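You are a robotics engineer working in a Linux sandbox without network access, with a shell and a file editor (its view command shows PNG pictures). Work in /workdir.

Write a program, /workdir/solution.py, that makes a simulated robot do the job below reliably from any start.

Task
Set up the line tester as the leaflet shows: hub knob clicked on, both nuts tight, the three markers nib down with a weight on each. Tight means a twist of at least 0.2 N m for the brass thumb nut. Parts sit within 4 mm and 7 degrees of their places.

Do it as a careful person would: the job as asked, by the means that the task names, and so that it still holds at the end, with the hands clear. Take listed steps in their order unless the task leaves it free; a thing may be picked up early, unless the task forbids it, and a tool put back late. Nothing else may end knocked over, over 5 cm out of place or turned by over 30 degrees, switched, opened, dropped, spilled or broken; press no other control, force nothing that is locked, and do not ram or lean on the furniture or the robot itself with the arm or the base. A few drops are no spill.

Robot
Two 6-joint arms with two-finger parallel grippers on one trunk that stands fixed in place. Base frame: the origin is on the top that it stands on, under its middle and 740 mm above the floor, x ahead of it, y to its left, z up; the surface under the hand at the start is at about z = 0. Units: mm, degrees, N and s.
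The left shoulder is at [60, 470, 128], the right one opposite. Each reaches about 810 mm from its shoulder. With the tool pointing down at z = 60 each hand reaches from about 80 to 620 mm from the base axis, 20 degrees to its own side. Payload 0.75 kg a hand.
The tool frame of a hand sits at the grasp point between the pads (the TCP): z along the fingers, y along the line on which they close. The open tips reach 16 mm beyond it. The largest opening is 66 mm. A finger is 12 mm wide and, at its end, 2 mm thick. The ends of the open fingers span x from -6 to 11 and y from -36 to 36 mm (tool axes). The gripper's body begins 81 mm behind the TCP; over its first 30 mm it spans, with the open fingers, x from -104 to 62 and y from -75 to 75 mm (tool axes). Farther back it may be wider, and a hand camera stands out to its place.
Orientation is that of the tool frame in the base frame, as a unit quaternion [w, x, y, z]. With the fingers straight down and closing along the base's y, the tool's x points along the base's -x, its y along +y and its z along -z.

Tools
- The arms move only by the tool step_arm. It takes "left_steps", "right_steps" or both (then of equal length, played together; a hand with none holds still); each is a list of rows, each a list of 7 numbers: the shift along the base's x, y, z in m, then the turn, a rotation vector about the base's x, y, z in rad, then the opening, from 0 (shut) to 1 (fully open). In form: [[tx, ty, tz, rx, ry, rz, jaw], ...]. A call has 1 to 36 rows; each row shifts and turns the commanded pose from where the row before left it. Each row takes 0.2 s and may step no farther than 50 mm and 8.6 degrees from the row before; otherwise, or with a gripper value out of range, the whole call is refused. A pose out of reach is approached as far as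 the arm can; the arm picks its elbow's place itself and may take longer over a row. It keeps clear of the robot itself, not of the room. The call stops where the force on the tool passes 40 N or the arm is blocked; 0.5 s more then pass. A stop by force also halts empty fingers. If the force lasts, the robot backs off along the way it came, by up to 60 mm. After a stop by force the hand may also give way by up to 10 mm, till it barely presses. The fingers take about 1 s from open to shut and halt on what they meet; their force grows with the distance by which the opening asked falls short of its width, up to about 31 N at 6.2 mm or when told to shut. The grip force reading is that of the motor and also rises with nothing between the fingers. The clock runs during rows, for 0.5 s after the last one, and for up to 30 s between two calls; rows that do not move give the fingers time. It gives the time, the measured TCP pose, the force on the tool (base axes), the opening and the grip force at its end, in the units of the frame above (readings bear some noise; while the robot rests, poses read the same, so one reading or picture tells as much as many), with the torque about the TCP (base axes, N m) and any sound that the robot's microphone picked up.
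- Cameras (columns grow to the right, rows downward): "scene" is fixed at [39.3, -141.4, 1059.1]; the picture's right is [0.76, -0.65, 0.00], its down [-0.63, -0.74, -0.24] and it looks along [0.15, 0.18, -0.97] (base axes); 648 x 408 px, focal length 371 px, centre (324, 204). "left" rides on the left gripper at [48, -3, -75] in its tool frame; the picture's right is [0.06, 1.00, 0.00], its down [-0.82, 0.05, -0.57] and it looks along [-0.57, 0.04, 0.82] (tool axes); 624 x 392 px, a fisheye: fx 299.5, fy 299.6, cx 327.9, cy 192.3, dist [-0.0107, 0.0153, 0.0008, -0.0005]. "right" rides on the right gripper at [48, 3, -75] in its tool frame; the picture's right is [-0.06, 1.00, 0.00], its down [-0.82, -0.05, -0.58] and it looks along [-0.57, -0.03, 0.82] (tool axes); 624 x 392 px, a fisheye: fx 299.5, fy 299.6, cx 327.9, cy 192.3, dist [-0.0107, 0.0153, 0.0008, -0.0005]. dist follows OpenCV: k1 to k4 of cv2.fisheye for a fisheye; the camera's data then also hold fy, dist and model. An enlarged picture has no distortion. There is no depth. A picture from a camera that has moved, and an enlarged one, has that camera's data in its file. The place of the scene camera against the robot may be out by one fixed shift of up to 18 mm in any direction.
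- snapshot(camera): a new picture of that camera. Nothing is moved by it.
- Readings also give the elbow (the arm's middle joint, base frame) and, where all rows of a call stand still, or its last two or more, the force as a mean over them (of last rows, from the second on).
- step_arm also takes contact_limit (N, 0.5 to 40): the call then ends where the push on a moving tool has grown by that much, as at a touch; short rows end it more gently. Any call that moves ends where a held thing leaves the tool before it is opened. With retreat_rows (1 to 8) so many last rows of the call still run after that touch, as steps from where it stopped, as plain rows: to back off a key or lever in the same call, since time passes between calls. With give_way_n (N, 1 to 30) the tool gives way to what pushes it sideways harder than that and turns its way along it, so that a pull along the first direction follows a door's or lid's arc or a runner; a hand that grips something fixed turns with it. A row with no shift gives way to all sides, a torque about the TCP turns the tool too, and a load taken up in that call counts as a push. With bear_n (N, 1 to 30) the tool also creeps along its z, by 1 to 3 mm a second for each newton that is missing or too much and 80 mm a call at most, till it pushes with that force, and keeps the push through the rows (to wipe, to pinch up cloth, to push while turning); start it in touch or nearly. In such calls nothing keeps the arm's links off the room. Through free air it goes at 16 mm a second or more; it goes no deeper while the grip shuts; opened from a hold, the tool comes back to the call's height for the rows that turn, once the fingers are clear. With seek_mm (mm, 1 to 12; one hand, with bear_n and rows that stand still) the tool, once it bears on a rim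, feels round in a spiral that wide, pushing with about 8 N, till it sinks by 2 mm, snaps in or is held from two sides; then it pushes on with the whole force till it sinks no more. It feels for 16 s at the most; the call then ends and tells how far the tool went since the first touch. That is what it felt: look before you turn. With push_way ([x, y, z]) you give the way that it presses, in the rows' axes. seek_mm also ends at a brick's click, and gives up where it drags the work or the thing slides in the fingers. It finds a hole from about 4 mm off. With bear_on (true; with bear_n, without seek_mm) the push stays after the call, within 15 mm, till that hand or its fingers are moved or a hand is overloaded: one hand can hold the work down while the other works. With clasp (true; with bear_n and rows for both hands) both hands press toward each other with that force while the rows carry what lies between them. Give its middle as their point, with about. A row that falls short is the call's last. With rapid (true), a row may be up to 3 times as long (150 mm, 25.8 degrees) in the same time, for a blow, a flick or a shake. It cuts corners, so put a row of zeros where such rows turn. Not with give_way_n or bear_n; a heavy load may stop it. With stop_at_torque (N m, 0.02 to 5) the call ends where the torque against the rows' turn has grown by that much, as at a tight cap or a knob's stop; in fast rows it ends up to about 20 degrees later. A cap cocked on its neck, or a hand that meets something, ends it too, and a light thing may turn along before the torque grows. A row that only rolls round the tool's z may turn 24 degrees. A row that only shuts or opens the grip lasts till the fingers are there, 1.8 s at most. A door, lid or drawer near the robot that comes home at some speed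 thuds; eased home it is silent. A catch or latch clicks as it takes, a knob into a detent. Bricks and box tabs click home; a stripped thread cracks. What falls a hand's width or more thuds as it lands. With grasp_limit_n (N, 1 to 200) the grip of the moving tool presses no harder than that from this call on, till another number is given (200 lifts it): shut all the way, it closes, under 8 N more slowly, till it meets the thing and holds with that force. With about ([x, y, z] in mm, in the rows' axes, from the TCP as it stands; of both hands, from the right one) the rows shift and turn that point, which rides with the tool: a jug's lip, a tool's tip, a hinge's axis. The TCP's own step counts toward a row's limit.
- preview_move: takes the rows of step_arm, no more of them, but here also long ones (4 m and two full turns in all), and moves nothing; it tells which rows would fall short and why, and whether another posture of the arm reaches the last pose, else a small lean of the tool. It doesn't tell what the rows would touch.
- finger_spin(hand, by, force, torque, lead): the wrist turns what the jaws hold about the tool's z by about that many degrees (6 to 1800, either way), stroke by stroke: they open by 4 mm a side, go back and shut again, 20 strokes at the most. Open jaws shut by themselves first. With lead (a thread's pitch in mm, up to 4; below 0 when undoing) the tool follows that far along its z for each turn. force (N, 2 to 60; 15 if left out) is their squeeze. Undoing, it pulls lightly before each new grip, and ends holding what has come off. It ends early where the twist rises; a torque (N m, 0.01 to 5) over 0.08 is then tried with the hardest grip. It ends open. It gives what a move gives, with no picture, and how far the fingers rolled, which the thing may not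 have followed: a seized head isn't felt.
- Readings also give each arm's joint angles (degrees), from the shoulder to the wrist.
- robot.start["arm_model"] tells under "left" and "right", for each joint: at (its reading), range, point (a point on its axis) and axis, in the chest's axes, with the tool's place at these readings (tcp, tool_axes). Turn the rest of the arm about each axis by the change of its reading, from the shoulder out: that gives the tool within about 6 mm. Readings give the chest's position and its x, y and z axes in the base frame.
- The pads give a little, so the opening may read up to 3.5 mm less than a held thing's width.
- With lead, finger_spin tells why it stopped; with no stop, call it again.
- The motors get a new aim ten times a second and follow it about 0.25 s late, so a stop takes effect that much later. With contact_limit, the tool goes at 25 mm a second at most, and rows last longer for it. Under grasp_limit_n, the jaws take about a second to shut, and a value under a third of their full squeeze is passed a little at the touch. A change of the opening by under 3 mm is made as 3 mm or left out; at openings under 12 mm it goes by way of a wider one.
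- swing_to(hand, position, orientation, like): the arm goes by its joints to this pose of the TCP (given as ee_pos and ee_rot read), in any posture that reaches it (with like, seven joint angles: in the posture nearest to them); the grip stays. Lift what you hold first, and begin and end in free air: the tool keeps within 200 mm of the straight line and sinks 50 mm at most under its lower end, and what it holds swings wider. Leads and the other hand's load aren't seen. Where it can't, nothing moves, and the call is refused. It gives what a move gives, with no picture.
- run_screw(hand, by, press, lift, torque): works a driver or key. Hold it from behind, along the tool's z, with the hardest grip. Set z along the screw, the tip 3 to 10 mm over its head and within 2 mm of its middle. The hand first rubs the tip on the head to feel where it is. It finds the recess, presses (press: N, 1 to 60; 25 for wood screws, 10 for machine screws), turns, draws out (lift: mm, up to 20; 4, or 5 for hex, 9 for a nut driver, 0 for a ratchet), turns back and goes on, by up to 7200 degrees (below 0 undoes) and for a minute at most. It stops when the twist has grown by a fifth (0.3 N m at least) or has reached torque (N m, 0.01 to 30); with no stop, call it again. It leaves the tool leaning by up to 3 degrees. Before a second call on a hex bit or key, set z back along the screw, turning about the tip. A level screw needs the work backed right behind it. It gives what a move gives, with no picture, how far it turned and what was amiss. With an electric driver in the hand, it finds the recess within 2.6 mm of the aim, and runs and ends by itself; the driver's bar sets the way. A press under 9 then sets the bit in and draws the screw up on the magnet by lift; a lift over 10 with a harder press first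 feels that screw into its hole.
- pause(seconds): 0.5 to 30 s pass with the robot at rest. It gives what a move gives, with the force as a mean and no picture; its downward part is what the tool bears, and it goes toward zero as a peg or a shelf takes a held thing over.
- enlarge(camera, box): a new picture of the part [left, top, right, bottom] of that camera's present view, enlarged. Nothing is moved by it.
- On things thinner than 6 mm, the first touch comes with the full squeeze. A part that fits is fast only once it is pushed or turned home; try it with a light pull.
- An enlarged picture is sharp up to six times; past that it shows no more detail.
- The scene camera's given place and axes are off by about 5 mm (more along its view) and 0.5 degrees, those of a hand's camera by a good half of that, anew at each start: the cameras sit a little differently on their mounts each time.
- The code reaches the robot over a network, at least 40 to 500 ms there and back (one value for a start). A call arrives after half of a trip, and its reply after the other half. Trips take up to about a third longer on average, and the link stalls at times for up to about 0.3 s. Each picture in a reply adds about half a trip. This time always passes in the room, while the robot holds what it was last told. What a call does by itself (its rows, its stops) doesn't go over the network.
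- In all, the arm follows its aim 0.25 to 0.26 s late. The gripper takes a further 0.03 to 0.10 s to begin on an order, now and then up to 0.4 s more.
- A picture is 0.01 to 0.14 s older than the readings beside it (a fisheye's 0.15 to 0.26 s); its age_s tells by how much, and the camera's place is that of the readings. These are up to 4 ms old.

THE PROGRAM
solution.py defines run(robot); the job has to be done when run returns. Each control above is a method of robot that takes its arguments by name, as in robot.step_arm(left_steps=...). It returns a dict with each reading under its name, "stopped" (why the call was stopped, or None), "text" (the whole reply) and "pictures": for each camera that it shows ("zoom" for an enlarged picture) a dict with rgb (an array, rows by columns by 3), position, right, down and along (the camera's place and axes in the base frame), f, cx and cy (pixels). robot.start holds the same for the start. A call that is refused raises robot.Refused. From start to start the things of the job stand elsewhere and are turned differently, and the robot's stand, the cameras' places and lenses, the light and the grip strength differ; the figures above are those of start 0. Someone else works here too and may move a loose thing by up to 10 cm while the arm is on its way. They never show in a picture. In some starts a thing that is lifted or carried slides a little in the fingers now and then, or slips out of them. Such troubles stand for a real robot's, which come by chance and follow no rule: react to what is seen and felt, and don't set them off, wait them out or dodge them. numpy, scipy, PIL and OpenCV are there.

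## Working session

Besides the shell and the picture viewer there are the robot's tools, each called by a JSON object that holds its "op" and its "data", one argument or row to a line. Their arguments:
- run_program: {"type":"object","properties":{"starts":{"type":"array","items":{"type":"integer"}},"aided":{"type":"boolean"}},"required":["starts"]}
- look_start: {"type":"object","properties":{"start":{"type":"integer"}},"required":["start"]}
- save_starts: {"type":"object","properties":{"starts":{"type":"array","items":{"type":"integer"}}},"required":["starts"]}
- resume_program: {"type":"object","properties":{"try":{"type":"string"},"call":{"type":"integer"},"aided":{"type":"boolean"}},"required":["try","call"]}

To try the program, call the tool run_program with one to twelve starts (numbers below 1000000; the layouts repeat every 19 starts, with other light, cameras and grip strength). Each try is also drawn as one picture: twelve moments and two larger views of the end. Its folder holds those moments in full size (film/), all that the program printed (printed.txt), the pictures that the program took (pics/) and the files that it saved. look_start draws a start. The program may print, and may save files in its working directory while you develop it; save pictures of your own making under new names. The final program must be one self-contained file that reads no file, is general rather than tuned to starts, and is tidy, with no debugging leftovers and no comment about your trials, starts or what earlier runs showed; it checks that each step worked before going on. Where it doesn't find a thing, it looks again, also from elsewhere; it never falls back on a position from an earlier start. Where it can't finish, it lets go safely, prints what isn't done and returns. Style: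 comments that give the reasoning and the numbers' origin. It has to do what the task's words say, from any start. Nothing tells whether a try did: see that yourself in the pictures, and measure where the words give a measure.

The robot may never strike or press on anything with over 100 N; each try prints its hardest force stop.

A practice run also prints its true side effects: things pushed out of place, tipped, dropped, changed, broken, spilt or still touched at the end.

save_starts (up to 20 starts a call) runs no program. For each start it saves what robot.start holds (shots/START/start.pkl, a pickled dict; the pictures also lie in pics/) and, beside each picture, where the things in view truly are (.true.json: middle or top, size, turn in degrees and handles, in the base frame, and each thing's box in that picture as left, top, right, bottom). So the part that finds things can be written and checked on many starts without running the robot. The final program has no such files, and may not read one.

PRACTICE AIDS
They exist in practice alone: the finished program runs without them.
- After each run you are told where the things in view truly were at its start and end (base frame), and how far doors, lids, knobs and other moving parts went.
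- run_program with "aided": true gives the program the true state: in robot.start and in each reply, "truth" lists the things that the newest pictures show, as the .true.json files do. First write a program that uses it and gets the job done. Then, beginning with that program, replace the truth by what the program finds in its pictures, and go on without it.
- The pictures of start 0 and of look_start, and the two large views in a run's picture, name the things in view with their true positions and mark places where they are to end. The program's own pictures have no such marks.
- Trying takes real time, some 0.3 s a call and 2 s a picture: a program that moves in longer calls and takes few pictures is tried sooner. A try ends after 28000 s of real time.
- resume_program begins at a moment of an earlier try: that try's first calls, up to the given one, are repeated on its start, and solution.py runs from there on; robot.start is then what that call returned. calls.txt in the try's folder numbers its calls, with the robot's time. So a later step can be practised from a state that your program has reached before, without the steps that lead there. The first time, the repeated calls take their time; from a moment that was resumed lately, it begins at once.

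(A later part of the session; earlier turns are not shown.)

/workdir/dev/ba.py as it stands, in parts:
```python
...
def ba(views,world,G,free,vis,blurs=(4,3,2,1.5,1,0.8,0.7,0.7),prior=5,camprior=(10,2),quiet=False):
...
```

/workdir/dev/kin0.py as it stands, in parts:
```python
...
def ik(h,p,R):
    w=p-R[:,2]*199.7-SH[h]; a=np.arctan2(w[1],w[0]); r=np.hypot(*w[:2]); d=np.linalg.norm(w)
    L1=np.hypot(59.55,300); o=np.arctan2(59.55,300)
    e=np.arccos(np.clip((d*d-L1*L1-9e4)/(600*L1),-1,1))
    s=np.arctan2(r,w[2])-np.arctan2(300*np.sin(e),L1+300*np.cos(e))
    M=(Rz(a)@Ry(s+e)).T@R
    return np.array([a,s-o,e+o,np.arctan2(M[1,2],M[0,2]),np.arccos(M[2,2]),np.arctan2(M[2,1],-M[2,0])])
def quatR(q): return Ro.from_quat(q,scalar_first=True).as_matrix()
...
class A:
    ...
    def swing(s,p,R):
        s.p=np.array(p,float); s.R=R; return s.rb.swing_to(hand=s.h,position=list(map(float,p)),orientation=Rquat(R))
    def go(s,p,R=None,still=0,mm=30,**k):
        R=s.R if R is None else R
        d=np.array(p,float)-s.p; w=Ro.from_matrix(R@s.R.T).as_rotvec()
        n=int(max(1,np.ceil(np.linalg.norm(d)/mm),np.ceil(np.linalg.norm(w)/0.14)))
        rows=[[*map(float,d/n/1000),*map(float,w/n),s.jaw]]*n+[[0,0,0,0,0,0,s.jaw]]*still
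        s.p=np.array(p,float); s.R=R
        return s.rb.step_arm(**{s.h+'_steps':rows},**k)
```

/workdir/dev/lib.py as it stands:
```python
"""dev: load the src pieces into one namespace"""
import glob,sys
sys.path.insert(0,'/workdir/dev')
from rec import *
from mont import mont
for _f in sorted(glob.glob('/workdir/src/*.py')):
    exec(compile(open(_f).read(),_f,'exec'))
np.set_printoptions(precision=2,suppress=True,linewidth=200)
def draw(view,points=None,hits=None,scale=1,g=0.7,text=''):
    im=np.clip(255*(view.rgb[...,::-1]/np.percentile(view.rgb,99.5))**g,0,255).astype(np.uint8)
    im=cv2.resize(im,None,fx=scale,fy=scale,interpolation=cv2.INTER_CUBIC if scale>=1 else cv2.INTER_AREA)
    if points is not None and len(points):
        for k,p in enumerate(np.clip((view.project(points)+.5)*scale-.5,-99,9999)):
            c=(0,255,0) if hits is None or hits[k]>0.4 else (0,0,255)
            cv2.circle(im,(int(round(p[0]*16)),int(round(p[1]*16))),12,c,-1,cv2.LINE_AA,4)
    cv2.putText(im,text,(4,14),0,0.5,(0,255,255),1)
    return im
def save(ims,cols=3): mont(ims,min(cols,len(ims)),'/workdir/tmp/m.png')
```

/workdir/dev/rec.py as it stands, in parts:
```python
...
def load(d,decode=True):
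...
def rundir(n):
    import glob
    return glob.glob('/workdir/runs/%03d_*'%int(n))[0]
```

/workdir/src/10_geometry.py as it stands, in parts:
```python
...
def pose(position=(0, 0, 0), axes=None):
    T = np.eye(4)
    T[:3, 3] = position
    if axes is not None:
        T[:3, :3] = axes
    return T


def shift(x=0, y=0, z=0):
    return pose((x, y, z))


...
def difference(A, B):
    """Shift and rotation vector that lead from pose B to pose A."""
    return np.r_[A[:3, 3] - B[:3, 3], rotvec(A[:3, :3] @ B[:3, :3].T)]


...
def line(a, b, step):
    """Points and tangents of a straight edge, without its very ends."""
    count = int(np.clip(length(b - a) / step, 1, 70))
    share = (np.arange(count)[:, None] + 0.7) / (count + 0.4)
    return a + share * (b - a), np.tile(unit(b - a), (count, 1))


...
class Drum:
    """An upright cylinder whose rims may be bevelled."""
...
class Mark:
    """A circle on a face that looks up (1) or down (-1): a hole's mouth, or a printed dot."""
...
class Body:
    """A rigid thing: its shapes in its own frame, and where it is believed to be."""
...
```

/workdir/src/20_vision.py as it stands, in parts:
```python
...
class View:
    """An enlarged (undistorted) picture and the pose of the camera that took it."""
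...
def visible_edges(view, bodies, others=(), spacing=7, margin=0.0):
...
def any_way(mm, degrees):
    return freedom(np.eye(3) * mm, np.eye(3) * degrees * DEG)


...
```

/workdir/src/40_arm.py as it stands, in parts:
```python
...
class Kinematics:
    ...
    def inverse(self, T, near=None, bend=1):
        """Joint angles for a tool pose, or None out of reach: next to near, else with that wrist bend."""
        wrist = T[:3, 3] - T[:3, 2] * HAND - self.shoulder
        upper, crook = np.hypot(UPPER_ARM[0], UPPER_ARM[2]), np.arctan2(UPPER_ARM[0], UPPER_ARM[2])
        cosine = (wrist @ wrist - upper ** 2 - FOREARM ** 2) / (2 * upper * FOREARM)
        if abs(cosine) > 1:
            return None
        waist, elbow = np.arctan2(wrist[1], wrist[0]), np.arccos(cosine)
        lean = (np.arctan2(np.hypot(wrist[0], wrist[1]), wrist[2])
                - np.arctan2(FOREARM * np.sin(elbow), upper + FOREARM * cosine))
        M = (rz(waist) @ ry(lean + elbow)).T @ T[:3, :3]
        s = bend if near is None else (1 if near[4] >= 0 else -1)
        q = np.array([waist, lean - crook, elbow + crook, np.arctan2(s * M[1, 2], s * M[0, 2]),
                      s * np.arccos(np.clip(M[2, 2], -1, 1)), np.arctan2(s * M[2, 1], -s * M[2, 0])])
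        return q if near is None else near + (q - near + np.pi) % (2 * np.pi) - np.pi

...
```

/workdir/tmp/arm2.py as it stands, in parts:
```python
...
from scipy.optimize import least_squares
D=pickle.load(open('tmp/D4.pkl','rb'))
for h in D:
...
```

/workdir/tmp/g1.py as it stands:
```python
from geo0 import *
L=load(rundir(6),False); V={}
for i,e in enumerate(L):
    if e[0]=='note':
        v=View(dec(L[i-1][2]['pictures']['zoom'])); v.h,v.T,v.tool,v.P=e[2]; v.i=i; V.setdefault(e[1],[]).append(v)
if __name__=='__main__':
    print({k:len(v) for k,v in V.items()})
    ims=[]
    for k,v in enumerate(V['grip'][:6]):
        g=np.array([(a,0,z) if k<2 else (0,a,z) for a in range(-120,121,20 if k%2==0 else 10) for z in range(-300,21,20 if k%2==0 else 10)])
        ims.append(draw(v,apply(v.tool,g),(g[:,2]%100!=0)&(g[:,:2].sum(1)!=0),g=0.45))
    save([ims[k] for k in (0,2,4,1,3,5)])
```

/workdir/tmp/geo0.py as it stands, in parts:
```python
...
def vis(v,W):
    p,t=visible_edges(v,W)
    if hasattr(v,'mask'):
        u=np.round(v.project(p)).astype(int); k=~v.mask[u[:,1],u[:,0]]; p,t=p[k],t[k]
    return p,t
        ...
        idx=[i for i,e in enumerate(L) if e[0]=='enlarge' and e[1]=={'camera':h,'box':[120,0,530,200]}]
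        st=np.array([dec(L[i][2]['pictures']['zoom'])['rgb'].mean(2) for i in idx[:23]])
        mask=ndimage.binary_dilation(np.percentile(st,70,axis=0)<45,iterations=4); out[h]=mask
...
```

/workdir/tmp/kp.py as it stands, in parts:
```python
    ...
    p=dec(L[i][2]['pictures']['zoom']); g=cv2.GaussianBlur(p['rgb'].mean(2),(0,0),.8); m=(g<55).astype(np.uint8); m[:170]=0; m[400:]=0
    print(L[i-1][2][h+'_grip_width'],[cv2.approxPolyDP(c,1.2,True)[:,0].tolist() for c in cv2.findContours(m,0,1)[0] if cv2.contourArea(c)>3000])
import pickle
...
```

View /workdir/tmp/m.png

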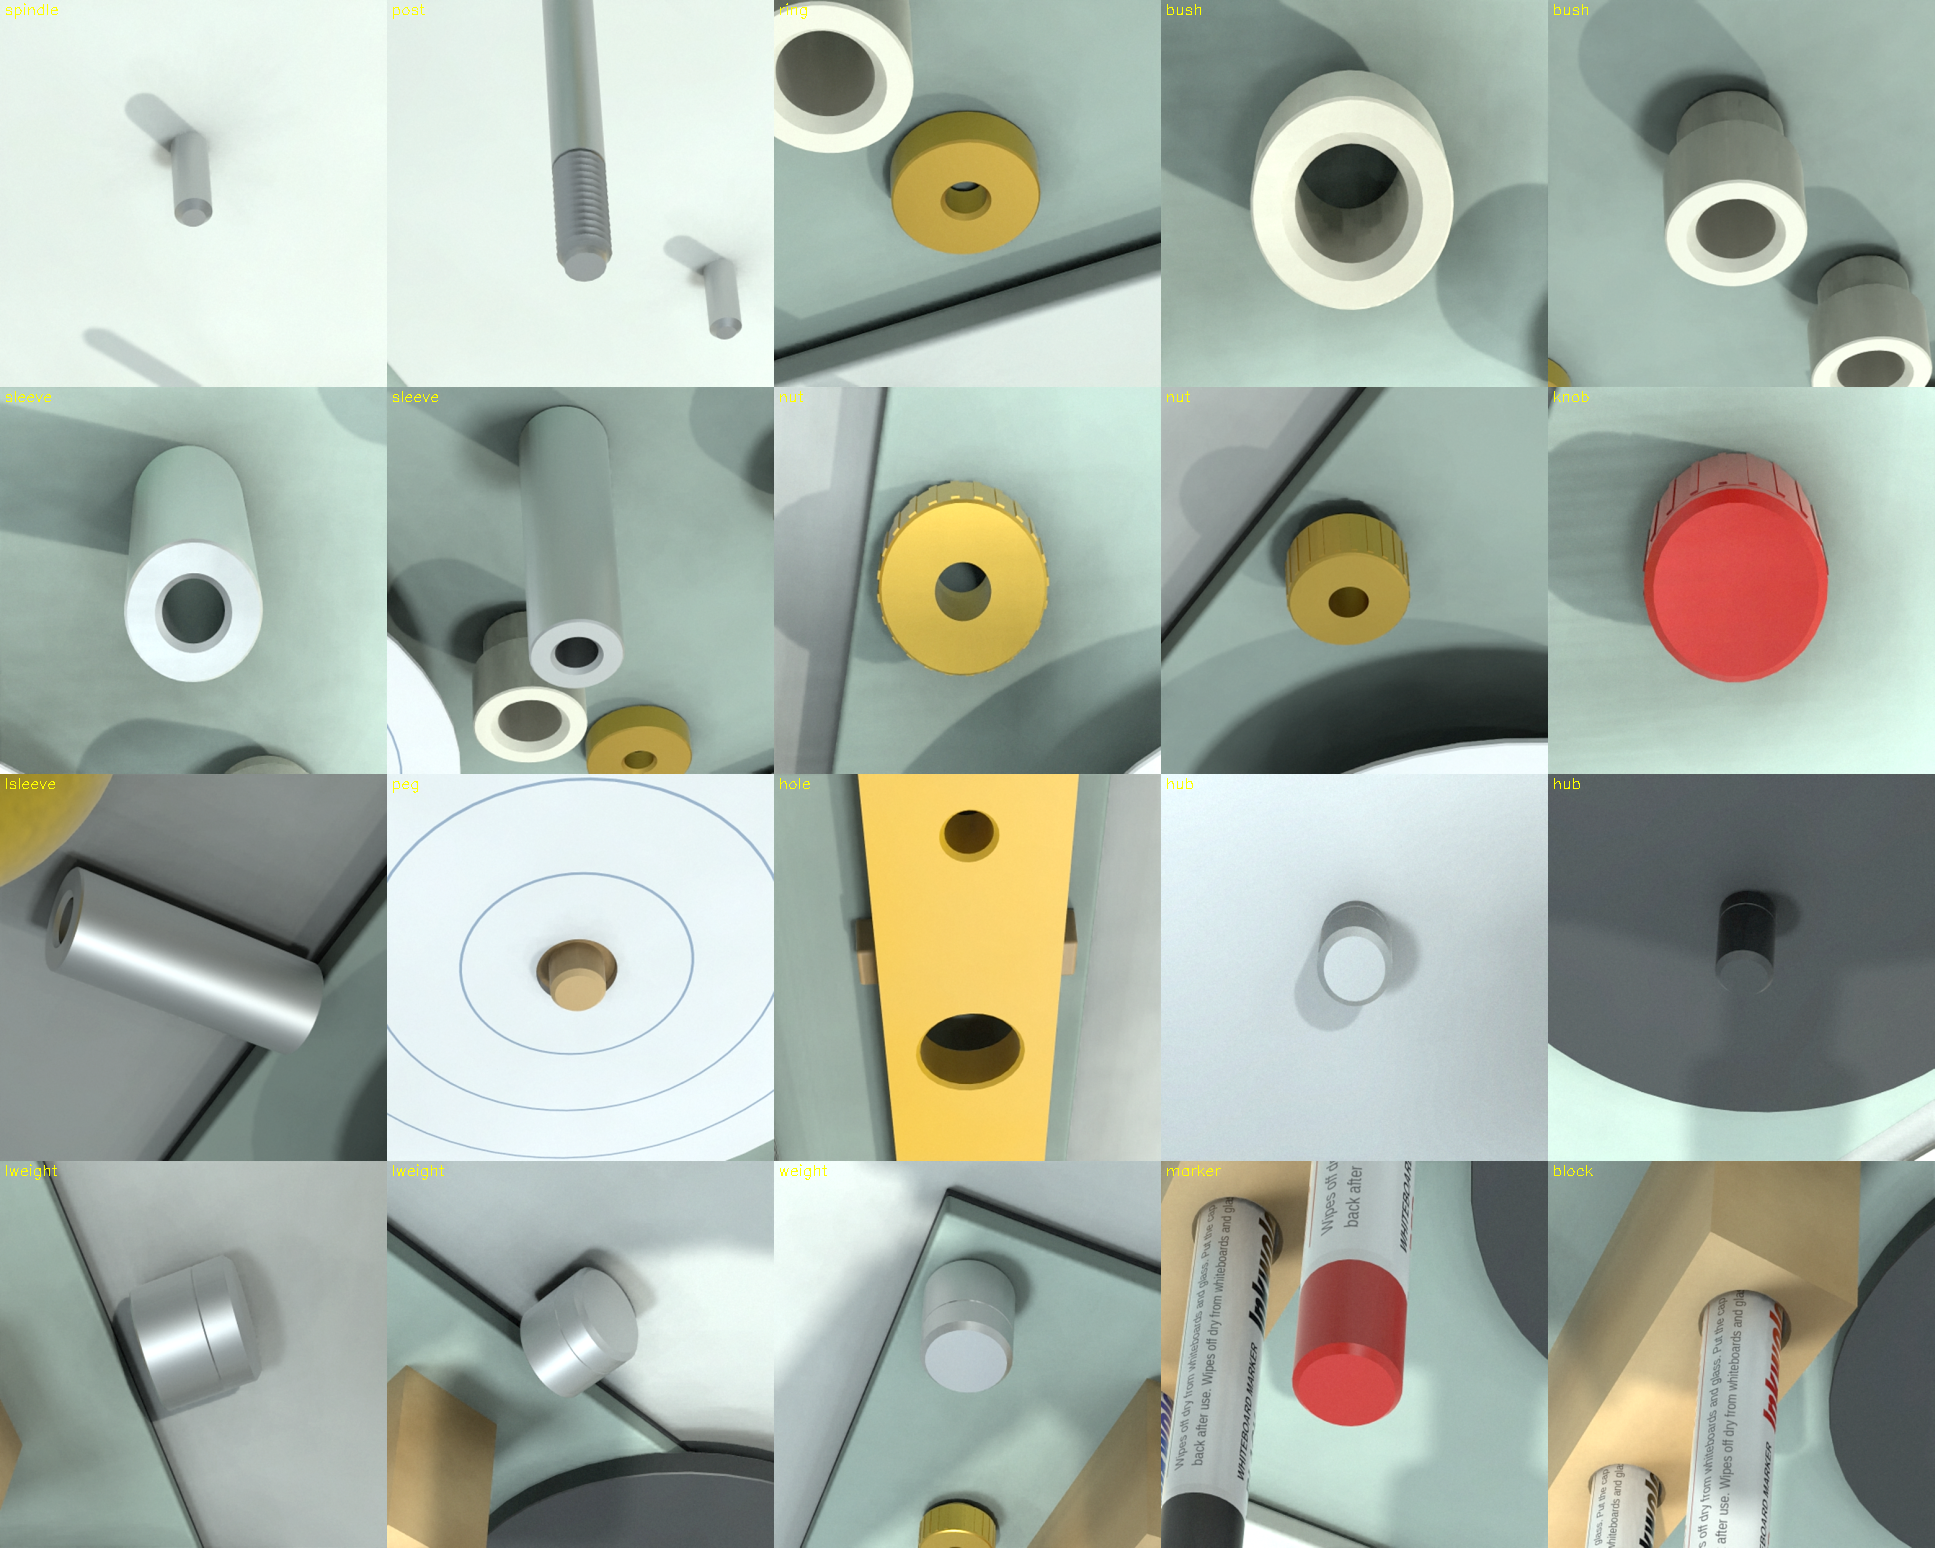

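```bash
cd /workdir; grep -o "('brass[^)]*)" runs/003_start5/printed.txt | sort | uniq; cat > tmp/g3.py <<'E'
from g1 import *
from ba import ba
O=pickle.load(open('tmp/loc4.pkl','rb')); G=pickle.load(open('tmp/G.pkl','rb'))
G.update(px1=95,hr=12,hb=1,er=4.5,eb=1,sb=1.5,st=41)
for v in V['wide']:
    v.mask=O[v.h]; v.T0=v.T.copy()
G=ba(V['wide'],world,G,[k for k in G if k not in('px0','hb','eb','sb','pb')],vis,blurs=(3,2,1.5,1,.8,.7,.6),camprior=(2,.4))
print(np.std([difference(v.T,v.T0) for v in V['wide']],0)*[1,1,1,57,57,57])
for k in V:
    for v in V[k]:
        for w in V['wide']:
            if w.i==v.i-2: v.T=w.T
ims=[]
def go(tags,fn,**g):
    vs=sum([V[t] for t in tags.split()],[]); print(tags,end=': ')
    W=lambda g: fn(type('g',(),g))
    g=ba(vs,W,g,[k for k in g if k in 'xya'],vis,blurs=(9,6,4,3),camprior=(.3,.03),quiet=True)
    g=ba(vs,W,g,list(g),vis,blurs=(3,2.5,2,1.5,1,.8,.7,.7),camprior=(.2,.1),prior=2)
    v=vs[-1]; p,t=vis(v,W(g)); F=Fit([(v,p,t)],any_way(.01,.001),v.eye.copy(),0.8); ims.append(draw(v,p,F.hits,.62))
go('spindle',lambda g:[Body([Drum(g.r,21,g.top,(0,g.b),foot_seen=False)],shift(g.x,g.y))],x=359,y=-30,r=4,top=41,b=1.5)
go('post',lambda g:[Body([Drum(g.r,21,g.top-1.5,foot_seen=False),Mark(g.r2,g.top),Mark(4,g.th)],shift(g.x,g.y))],x=359,y=-144,r=4,top=109,r2=2.8,th=88)
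go('ring',lambda g:[Body([Drum(g.r,0,g.top),Mark(g.h,g.top,1,g.hb)],shift(g.x,g.y,9))],x=315,y=-200,r=16,top=8,h=4.5,hb=1)
go('bush',lambda g:[Body([Drum(g.r0,0,g.st),Drum(g.r,g.st,g.top,(0,g.b)),Mark(g.h,g.top,1,g.hb)],shift(g.x,g.y,9))],x=232,y=-262,r=15,r0=11.8,st=12,top=28,h=8.5,hb=2,b=.5)
go('sleeve',lambda g:[Body([Drum(g.r,0,g.top,(g.b,g.b)),Mark(g.h,g.top,1,g.hb)],shift(g.x,g.y,9))],x=282,y=-300,r=10,top=58,h=4.6,hb=1,b=.5)
go('nut',lambda g:[Body([Drum(g.r,g.ft,g.top),Mark(g.h,g.top)],shift(g.x,g.y,9))],x=345,y=-394,r=13,ft=3,top=16,h=4.3)
go('knob',lambda g:[Body([Drum(g.r,0,24,(0,g.b))],shift(g.x,g.y,9))],x=214,y=-375,r=14,b=1.5)
go('peg',lambda g:[Body([Drum(80,39,41),Mark(g.h,41),Mark(g.r1,41),Mark(g.r2,41),Drum(g.r,41,g.top,(0,g.b),foot_seen=False)],shift(g.x,g.y))],x=409,y=-300,r=6,b=1,top=50,h=8.5,r1=25,r2=45)
go('hole',lambda g:[Body([Box((-20,-130,19),(20,130,31)),Mark(g.r,31,1,g.b,(0,-55)),Mark(g.r2,31,1,g.b2,(0,-114))],shift(g.x,g.y))],x=209,y=-30,r=12,b=1,r2=4.5,b2=1)
go('hub',lambda g:[Body([Drum(85,0,g.t,foot_seen=False),Drum(g.r,g.t,g.top,(0,g.b))],shift(g.x,g.y,9))],x=395,y=296,t=8,r=8,top=30,b=1.5)
go('weight',lambda g:[Body([Drum(g.r,0,g.gr),Drum(g.r,g.gr,g.top,(0,g.b),foot_seen=False)],shift(g.x,g.y,9))],x=194,y=328,r=12.5,gr=13,top=22,b=1.5)
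go('lweight',lambda g:[Body([Drum(g.r,-11,g.gr-11),Drum(g.r,g.gr-11,g.top-11,(0,g.b),foot_seen=False)],pose((g.x,g.y,12.5),rz(g.a*DEG)@ry(90*DEG)))],x=277,y=369,a=88,r=12.5,gr=13,top=22,b=1.5)
go('marker',lambda g:[Body([Drum(g.r,g.cap,g.top,(0,g.b)),Drum(g.r2,70,g.cap,foot_seen=False)],shift(g.x,g.y))],x=268,y=306,r=8,r2=8,cap=135,top=151,b=1)
go('block',lambda g:[Body([Box((-17,-77,9),(17,77,g.top)),Mark(g.r,g.top,at=(0,60))],shift(g.x,g.y))],x=269,y=245,top=64,r=9.5)
save(ims,5)
E
python3 tmp/g3.py
```

```text
pz=20.75 px1=94.22 py=134.97 bx0=-180.01 bx1=139.48 by0=-379.98 by1=380.24 post=113.87 pr=3.88 pt=108.55 sr=3.90 st=40.22 dx=-86.38 d1=74.63 d2=34.50 d3=-54.66 dr=5.16 brx=-150.37 bry=0.12 h1=73.86 h2=33.67 h3=-55.63 hr=10.86 er=4.12 cx=49.68 cy=-270.24 kx=-90.24 ky=275.09(0.2) kl=76.88 kw=16.73 kz=62.97
[0.98 0.4  1.52 0.3  0.3  0.08]
spindle: x=358.60(0.3) y=-30.58(0.5) r=3.99 top=41.69(0.8) b=1.50
post: x=358.30(0.2) y=-144.98(0.3) r=3.94 top=111.22(0.5) r2=2.96 th=90.55(0.6)
ring: x=315.01(0.3) y=-199.94(0.3) r=16.06 top=7.72 h=4.49 hb=1.00
bush: x=232.18(0.2) y=-261.89(0.2) r=15.05 r0=11.59 st=12.25 top=27.97 h=8.46 hb=2.03 b=0.42
sleeve: x=281.49(0.2) y=-300.56(0.2) r=9.97 top=58.12 h=4.52 hb=1.02 b=0.41
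nut: x=342.50(0.4) y=-394.77(0.3) r=12.87 ft=5.79(0.6) top=18.27(0.6) h=4.30
knob: x=214.42(0.3) y=-375.06(0.3) r=14.02 b=1.50
peg: x=409.31(0.3) y=-299.69(0.2) r=5.99 b=0.64 top=48.39 h=8.78 r1=25.36 r2=45.42
hole: x=208.25(0.3) y=-29.94(0.2) r=11.90 b=1.00 r2=4.74 b2=1.01
hub: x=396.09(0.3) y=294.46(0.3) t=7.81(0.6) r=8.05 top=29.64(0.6) b=1.51
weight: x=193.39(0.3) y=328.47(0.3) r=12.51 gr=13.10 top=21.67 b=1.51
lweight: x=277.35(0.4) y=368.52(0.3) a=87.00 r=12.43 gr=13.17 top=21.59 b=1.53
marker: x=265.80(0.2) y=305.39(0.3) r=8.03 r2=8.06 cap=134.55(0.5) top=150.51(0.5) b=1.02
block: x=270.82(0.3) y=242.66(0.3) top=60.04(0.3) r=9.75
```

View /workdir/tmp/m.png

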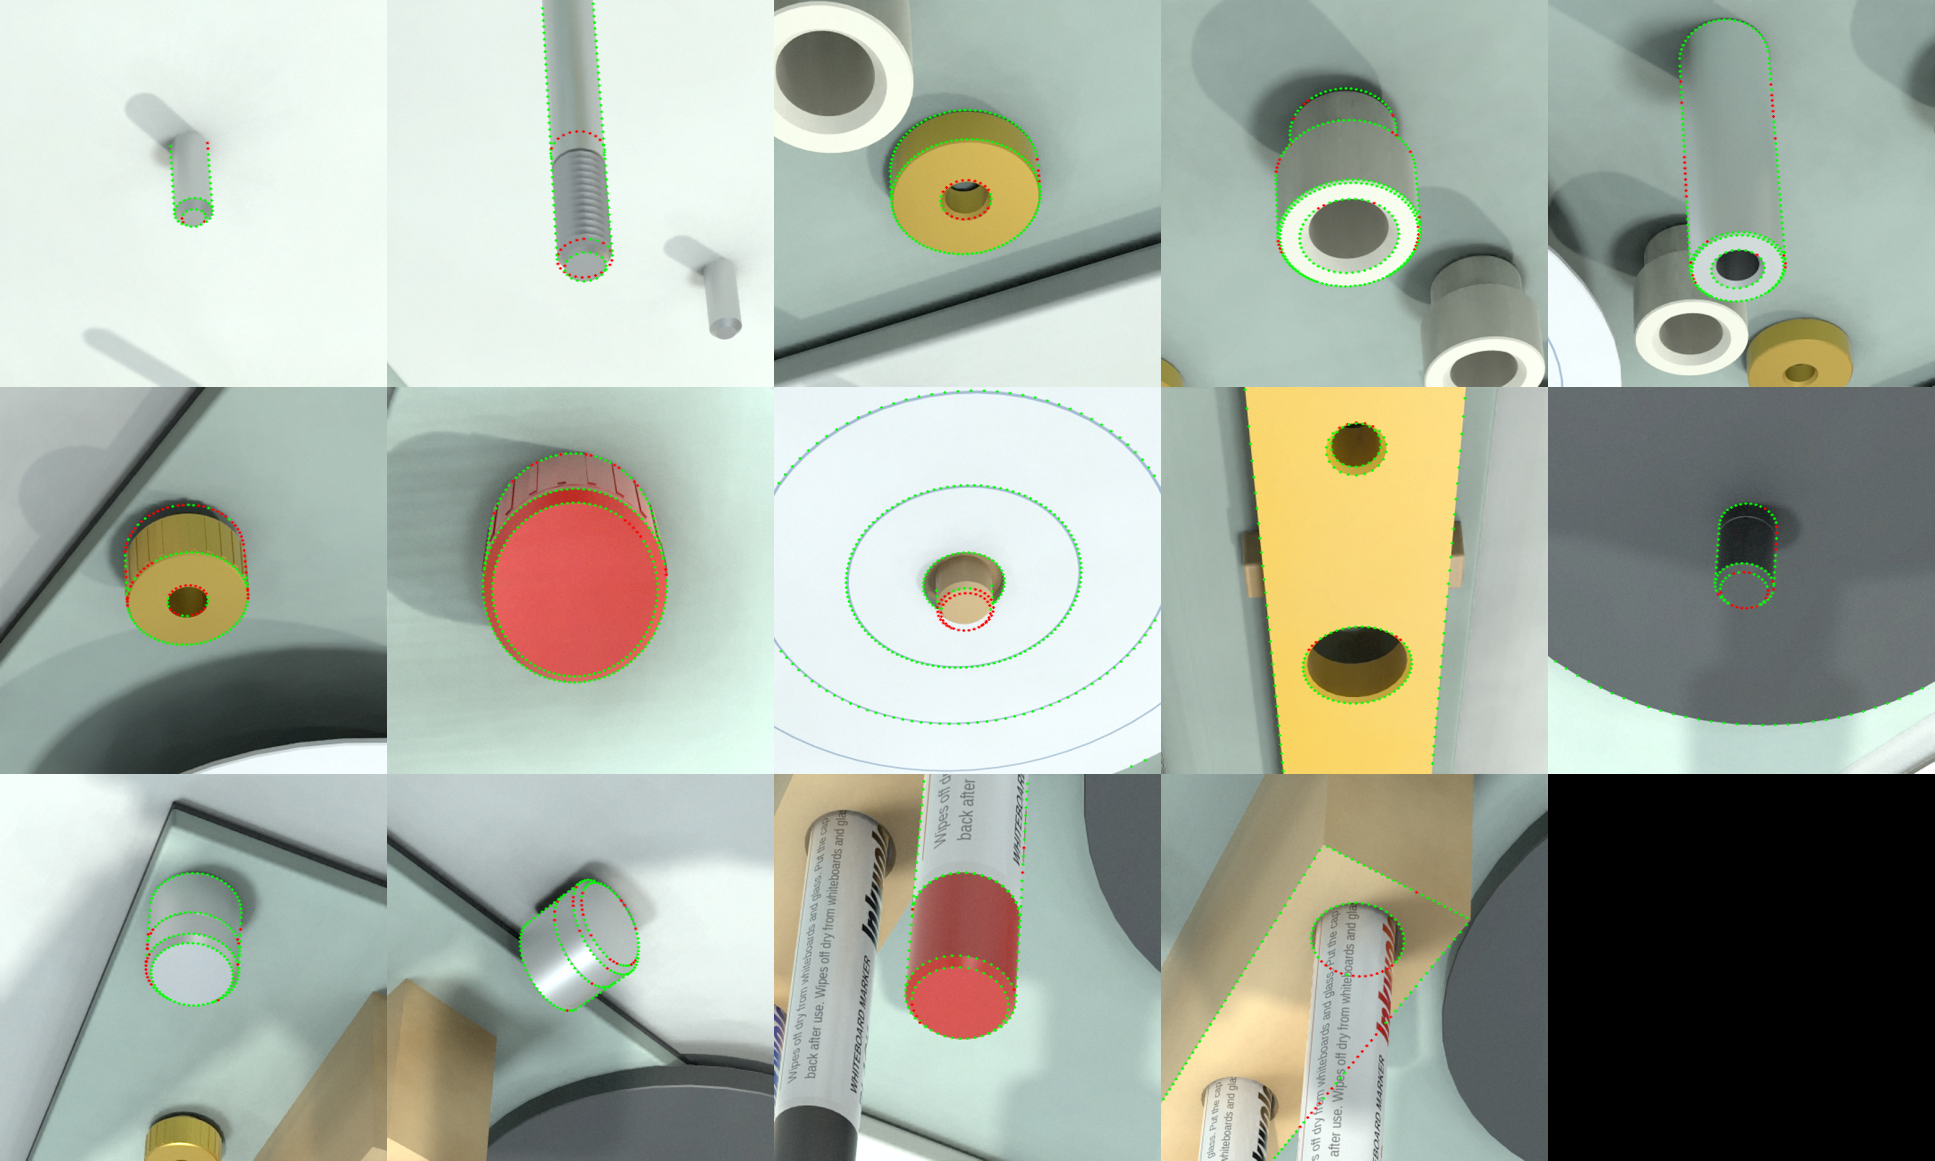

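```bash
cd /workdir
cat > tmp/f1.py <<'E'
from geo0 import *
from ba import ba
import kin0
class Wire:
    hulls=[]
    def __init__(s,segs): s.segs=np.array(segs,float)
    def edges(s,eye,step): return [line(a,b,1.5) for a,b in s.segs]
L=load(rundir(4),False); D=pickle.load(open('tmp/D4.pkl','rb'))
for h,off,idx in (('right',(1.47,-.43,1.73),(13,15,17)),('left',(-.24,1.9,1.44),(221,223,225))):
    Cs=[inv(d[3])@d[1] for d in D[h]]; c=pose(np.mean([c[:3,3] for c in Cs],0),Rotation.from_matrix([c[:3,:3] for c in Cs]).mean().as_matrix())@shift(*off)
    V=[]
    for k,i in enumerate(idx):
        v=View(dec(L[i][2]['pictures']['zoom'])); v.T=shift(0,1000*k,0)@c; v.k=k; v.w=L[i-1][2][h+'_grip_width']; V.append(v)
    def W(g):
        g=type('g',(),g); out=[]
        for v in V:
            segs=[]
            for s in (-1,1):
                y=v.w/2+g.dw; m=np.array([1,s,1]); A=np.array([g.xa,y,g.z]); B=np.array([g.xb,y,g.z]); O=A+[0,g.t,0]
                segs+=[(A*m,B*m),(B*m,(B+[g.bx,g.by,-20])*m),(O*m,(O+[g.ax,g.ay,-20])*m),(A*m,O*m)]
            out.append(Body([Wire(segs),Box((0,0,-300),(1,1,-299),seen=False)],shift(0,1000*v.k+g.y,0)))
        return out
    g=dict(dw=0,xa=8.2,xb=-1.8,z=15.9,t=1.7,bx=-6.8,by=.9,ax=3.2,ay=7.2,y=0)
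    vv=lambda v,W: visible_edges(v,[W[v.k]])
    g=ba(V,W,g,list(g),vv,blurs=(8,6,4,3,2,1.5,1,.8,.7),camprior=(.001,.0001),prior=2)
# sag
for h in ('right','left'):
  E=[];Q=[];S=[]
  for run in (4,6):
    L=load(rundir(run),False); qp=None; ok=True
    for i,(name,k,r,dt) in enumerate(L):
        if not isinstance(r,dict) : continue
        if name=='swing_to' and k['hand']==h: p=np.array(k['position']); R=kin0.quatR(k['orientation']); r=L[i+1][2]; qb=qp
        elif name=='step_arm' and h+'_steps' in k and run==4:
            if 'out of reach' in r['text']: break
            if len(k[h+'_steps'])<3: continue
            for row in k[h+'_steps'][:-5]: qb=kin0.ik(h,p,R); p=p+np.array(row[:3])*1000; R=rot(row[3:6])@R
        else: continue
        qc=kin0.ik(h,p,R); qm=kin0.ik(h,np.array(r[h+'_ee_pos']),kin0.quatR(r[h+'_ee_rot']))
        if qp is not None: E.append(qm-qc); Q.append(qc); S.append(np.sign(qc-qb)*(abs(qc-qb)>(.01 if run==4 else .05)))
        qp=qc
  E,Q,S=map(np.array,(E,Q,S)); q=Q.T
  G=[0*q[0],np.sin(q[1]+.2)+.6*np.sin(q[1]+q[2]),np.sin(q[1]+q[2]),0*q[0],np.sin(q[1]+q[2]+q[4]),0*q[0]]
  for j in range(6):
    k=S[:,j]!=0; A=np.c_[G[j],S[:,j],np.ones(len(E))][k]; x=np.linalg.lstsq(A,E[k,j]/DEG,rcond=None)[0]; print(h,j,x,np.std(A@x-E[k,j]/DEG).round(2),k.sum())
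E
python3 tmp/f1.py
```

```text
dw=-0.18 xa=8.39 xb=-1.57 z=15.35 t=1.83(0.2) bx=-7.34(0.3) by=2.07 ax=2.84(0.2) ay=11.85(0.6) y=-0.17
dw=-0.15 xa=8.57 xb=-1.46 z=15.65 t=1.57(0.2) bx=-7.12(0.3) by=1.98 ax=3.83(0.2) ay=9.39(0.6) y=-0.24
right 0 [ 0.   -0.14  0.01] 0.11 20
right 1 [ 0.84 -0.43  0.09] 0.16 21
right 2 [ 0.18 -0.41  0.24] 0.1 20
right 3 [ 0.   -0.25 -0.17] 0.11 18
right 4 [ 0.73 -0.15 -0.07] 0.15 20
right 5 [ 0.   -0.2   0.05] 0.19 23
left 0 [ 0.   -0.2  -0.08] 0.2 14
left 1 [ 0.64 -0.54  0.2 ] 0.4 15
left 2 [-31.    -0.4   31.26] 0.27 15
left 3 [ 0.   -0.26  0.16] 0.17 13
left 4 [ 0.66 -0.24 -0.05] 0.3 14
left 5 [ 0.   -0.19 -0.04] 0.18 16
```

```bash
cd /workdir && ls -la . src dev tmp runs | head -120
```

```text
.:
total 44
drwxr-xr-x  9 agent agent 4096 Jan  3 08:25 .
drwxr-xr-x 22 root  root  4096 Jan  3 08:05 ..
drwxr-xr-x  3 agent agent 4096 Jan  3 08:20 dev
drwxr-xr-x  2 agent agent 4096 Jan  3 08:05 pics
drwxr-xr-x  7 agent agent 4096 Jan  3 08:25 runs
drwxr-xr-x 21 agent agent 4096 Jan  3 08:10 shots
-rw-r--r--  1 agent agent 3207 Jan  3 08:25 solution.py
drwxr-xr-x  2 agent agent 4096 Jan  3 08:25 src
drwxr-xr-x  3 agent agent 4096 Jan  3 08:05 start0
drwxr-xr-x  3 agent agent 4096 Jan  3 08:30 tmp

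dev:
total 36
drwxr-xr-x 3 agent agent 4096 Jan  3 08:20 .
drwxr-xr-x 9 agent agent 4096 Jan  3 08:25 ..
drwxr-xr-x 2 agent agent 4096 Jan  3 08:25 __pycache__
-rw-r--r-- 1 agent agent 1938 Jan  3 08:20 ba.py
-rw-r--r-- 1 agent agent 1730 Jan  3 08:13 kin0.py
-rw-r--r-- 1 agent agent  985 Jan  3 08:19 lib.py
-rw-r--r-- 1 agent agent  894 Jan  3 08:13 mont.py
-rw-r--r-- 1 agent agent 1622 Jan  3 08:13 rec.py
-rw-r--r-- 1 agent agent  684 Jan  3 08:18 show.py

runs:
total 28
drwxr-xr-x 7 agent agent 4096 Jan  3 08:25 .
drwxr-xr-x 9 agent agent 4096 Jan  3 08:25 ..
drwxr-xr-x 4 agent agent 4096 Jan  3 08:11 002_start5
drwxr-xr-x 4 agent agent 4096 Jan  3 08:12 003_start5
drwxr-xr-x 4 agent agent 4096 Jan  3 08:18 004_start5
drwxr-xr-x 4 agent agent 4096 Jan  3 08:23 005_start5
drwxr-xr-x 4 agent agent 4096 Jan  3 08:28 006_start5

src:
total 44
drwxr-xr-x 2 agent agent 4096 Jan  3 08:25 .
drwxr-xr-x 9 agent agent 4096 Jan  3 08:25 ..
-rw-r--r-- 1 agent agent 8599 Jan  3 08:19 10_geometry.py
-rw-r--r-- 1 agent agent 9550 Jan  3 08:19 20_vision.py
-rw-r--r-- 1 agent agent  502 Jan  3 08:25 30_kit.py
-rw-r--r-- 1 agent agent 7042 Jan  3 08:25 40_arm.py

tmp:
total 7152
drwxr-xr-x 3 agent agent    4096 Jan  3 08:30 .
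drwxr-xr-x 9 agent agent    4096 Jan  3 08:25 ..
-rw-r--r-- 1 agent agent   96317 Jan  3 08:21 D4.pkl
-rw-r--r-- 1 agent agent     962 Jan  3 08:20 G.pkl
drwxr-xr-x 2 agent agent    4096 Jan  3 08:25 __pycache__
-rw-r--r-- 1 agent agent     821 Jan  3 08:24 a.py
-rw-r--r-- 1 agent agent    1163 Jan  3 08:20 arm1.py
-rw-r--r-- 1 agent agent    1191 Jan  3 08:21 arm2.py
-rw-r--r-- 1 agent agent    2511 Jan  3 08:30 f1.py
-rw-r--r-- 1 agent agent     601 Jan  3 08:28 g1.py
-rw-r--r-- 1 agent agent     212 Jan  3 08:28 g2.py
-rw-r--r-- 1 agent agent    2994 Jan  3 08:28 g3.py
-rw-r--r-- 1 agent agent    2359 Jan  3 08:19 geo0.py
-rw-r--r-- 1 agent agent     922 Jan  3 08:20 geo1.py
-rw-r--r-- 1 agent agent    1362 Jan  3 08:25 kp.py
-rw-r--r-- 1 agent agent  819081 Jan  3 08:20 loc4.pkl
-rw-r--r-- 1 agent agent 2502250 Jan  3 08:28 m.png
-rw-r--r-- 1 agent agent 1397394 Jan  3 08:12 m1.png
-rw-r--r-- 1 agent agent 2437484 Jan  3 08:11 m2.png
-rw-r--r-- 1 agent agent     894 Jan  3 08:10 mont.py
```

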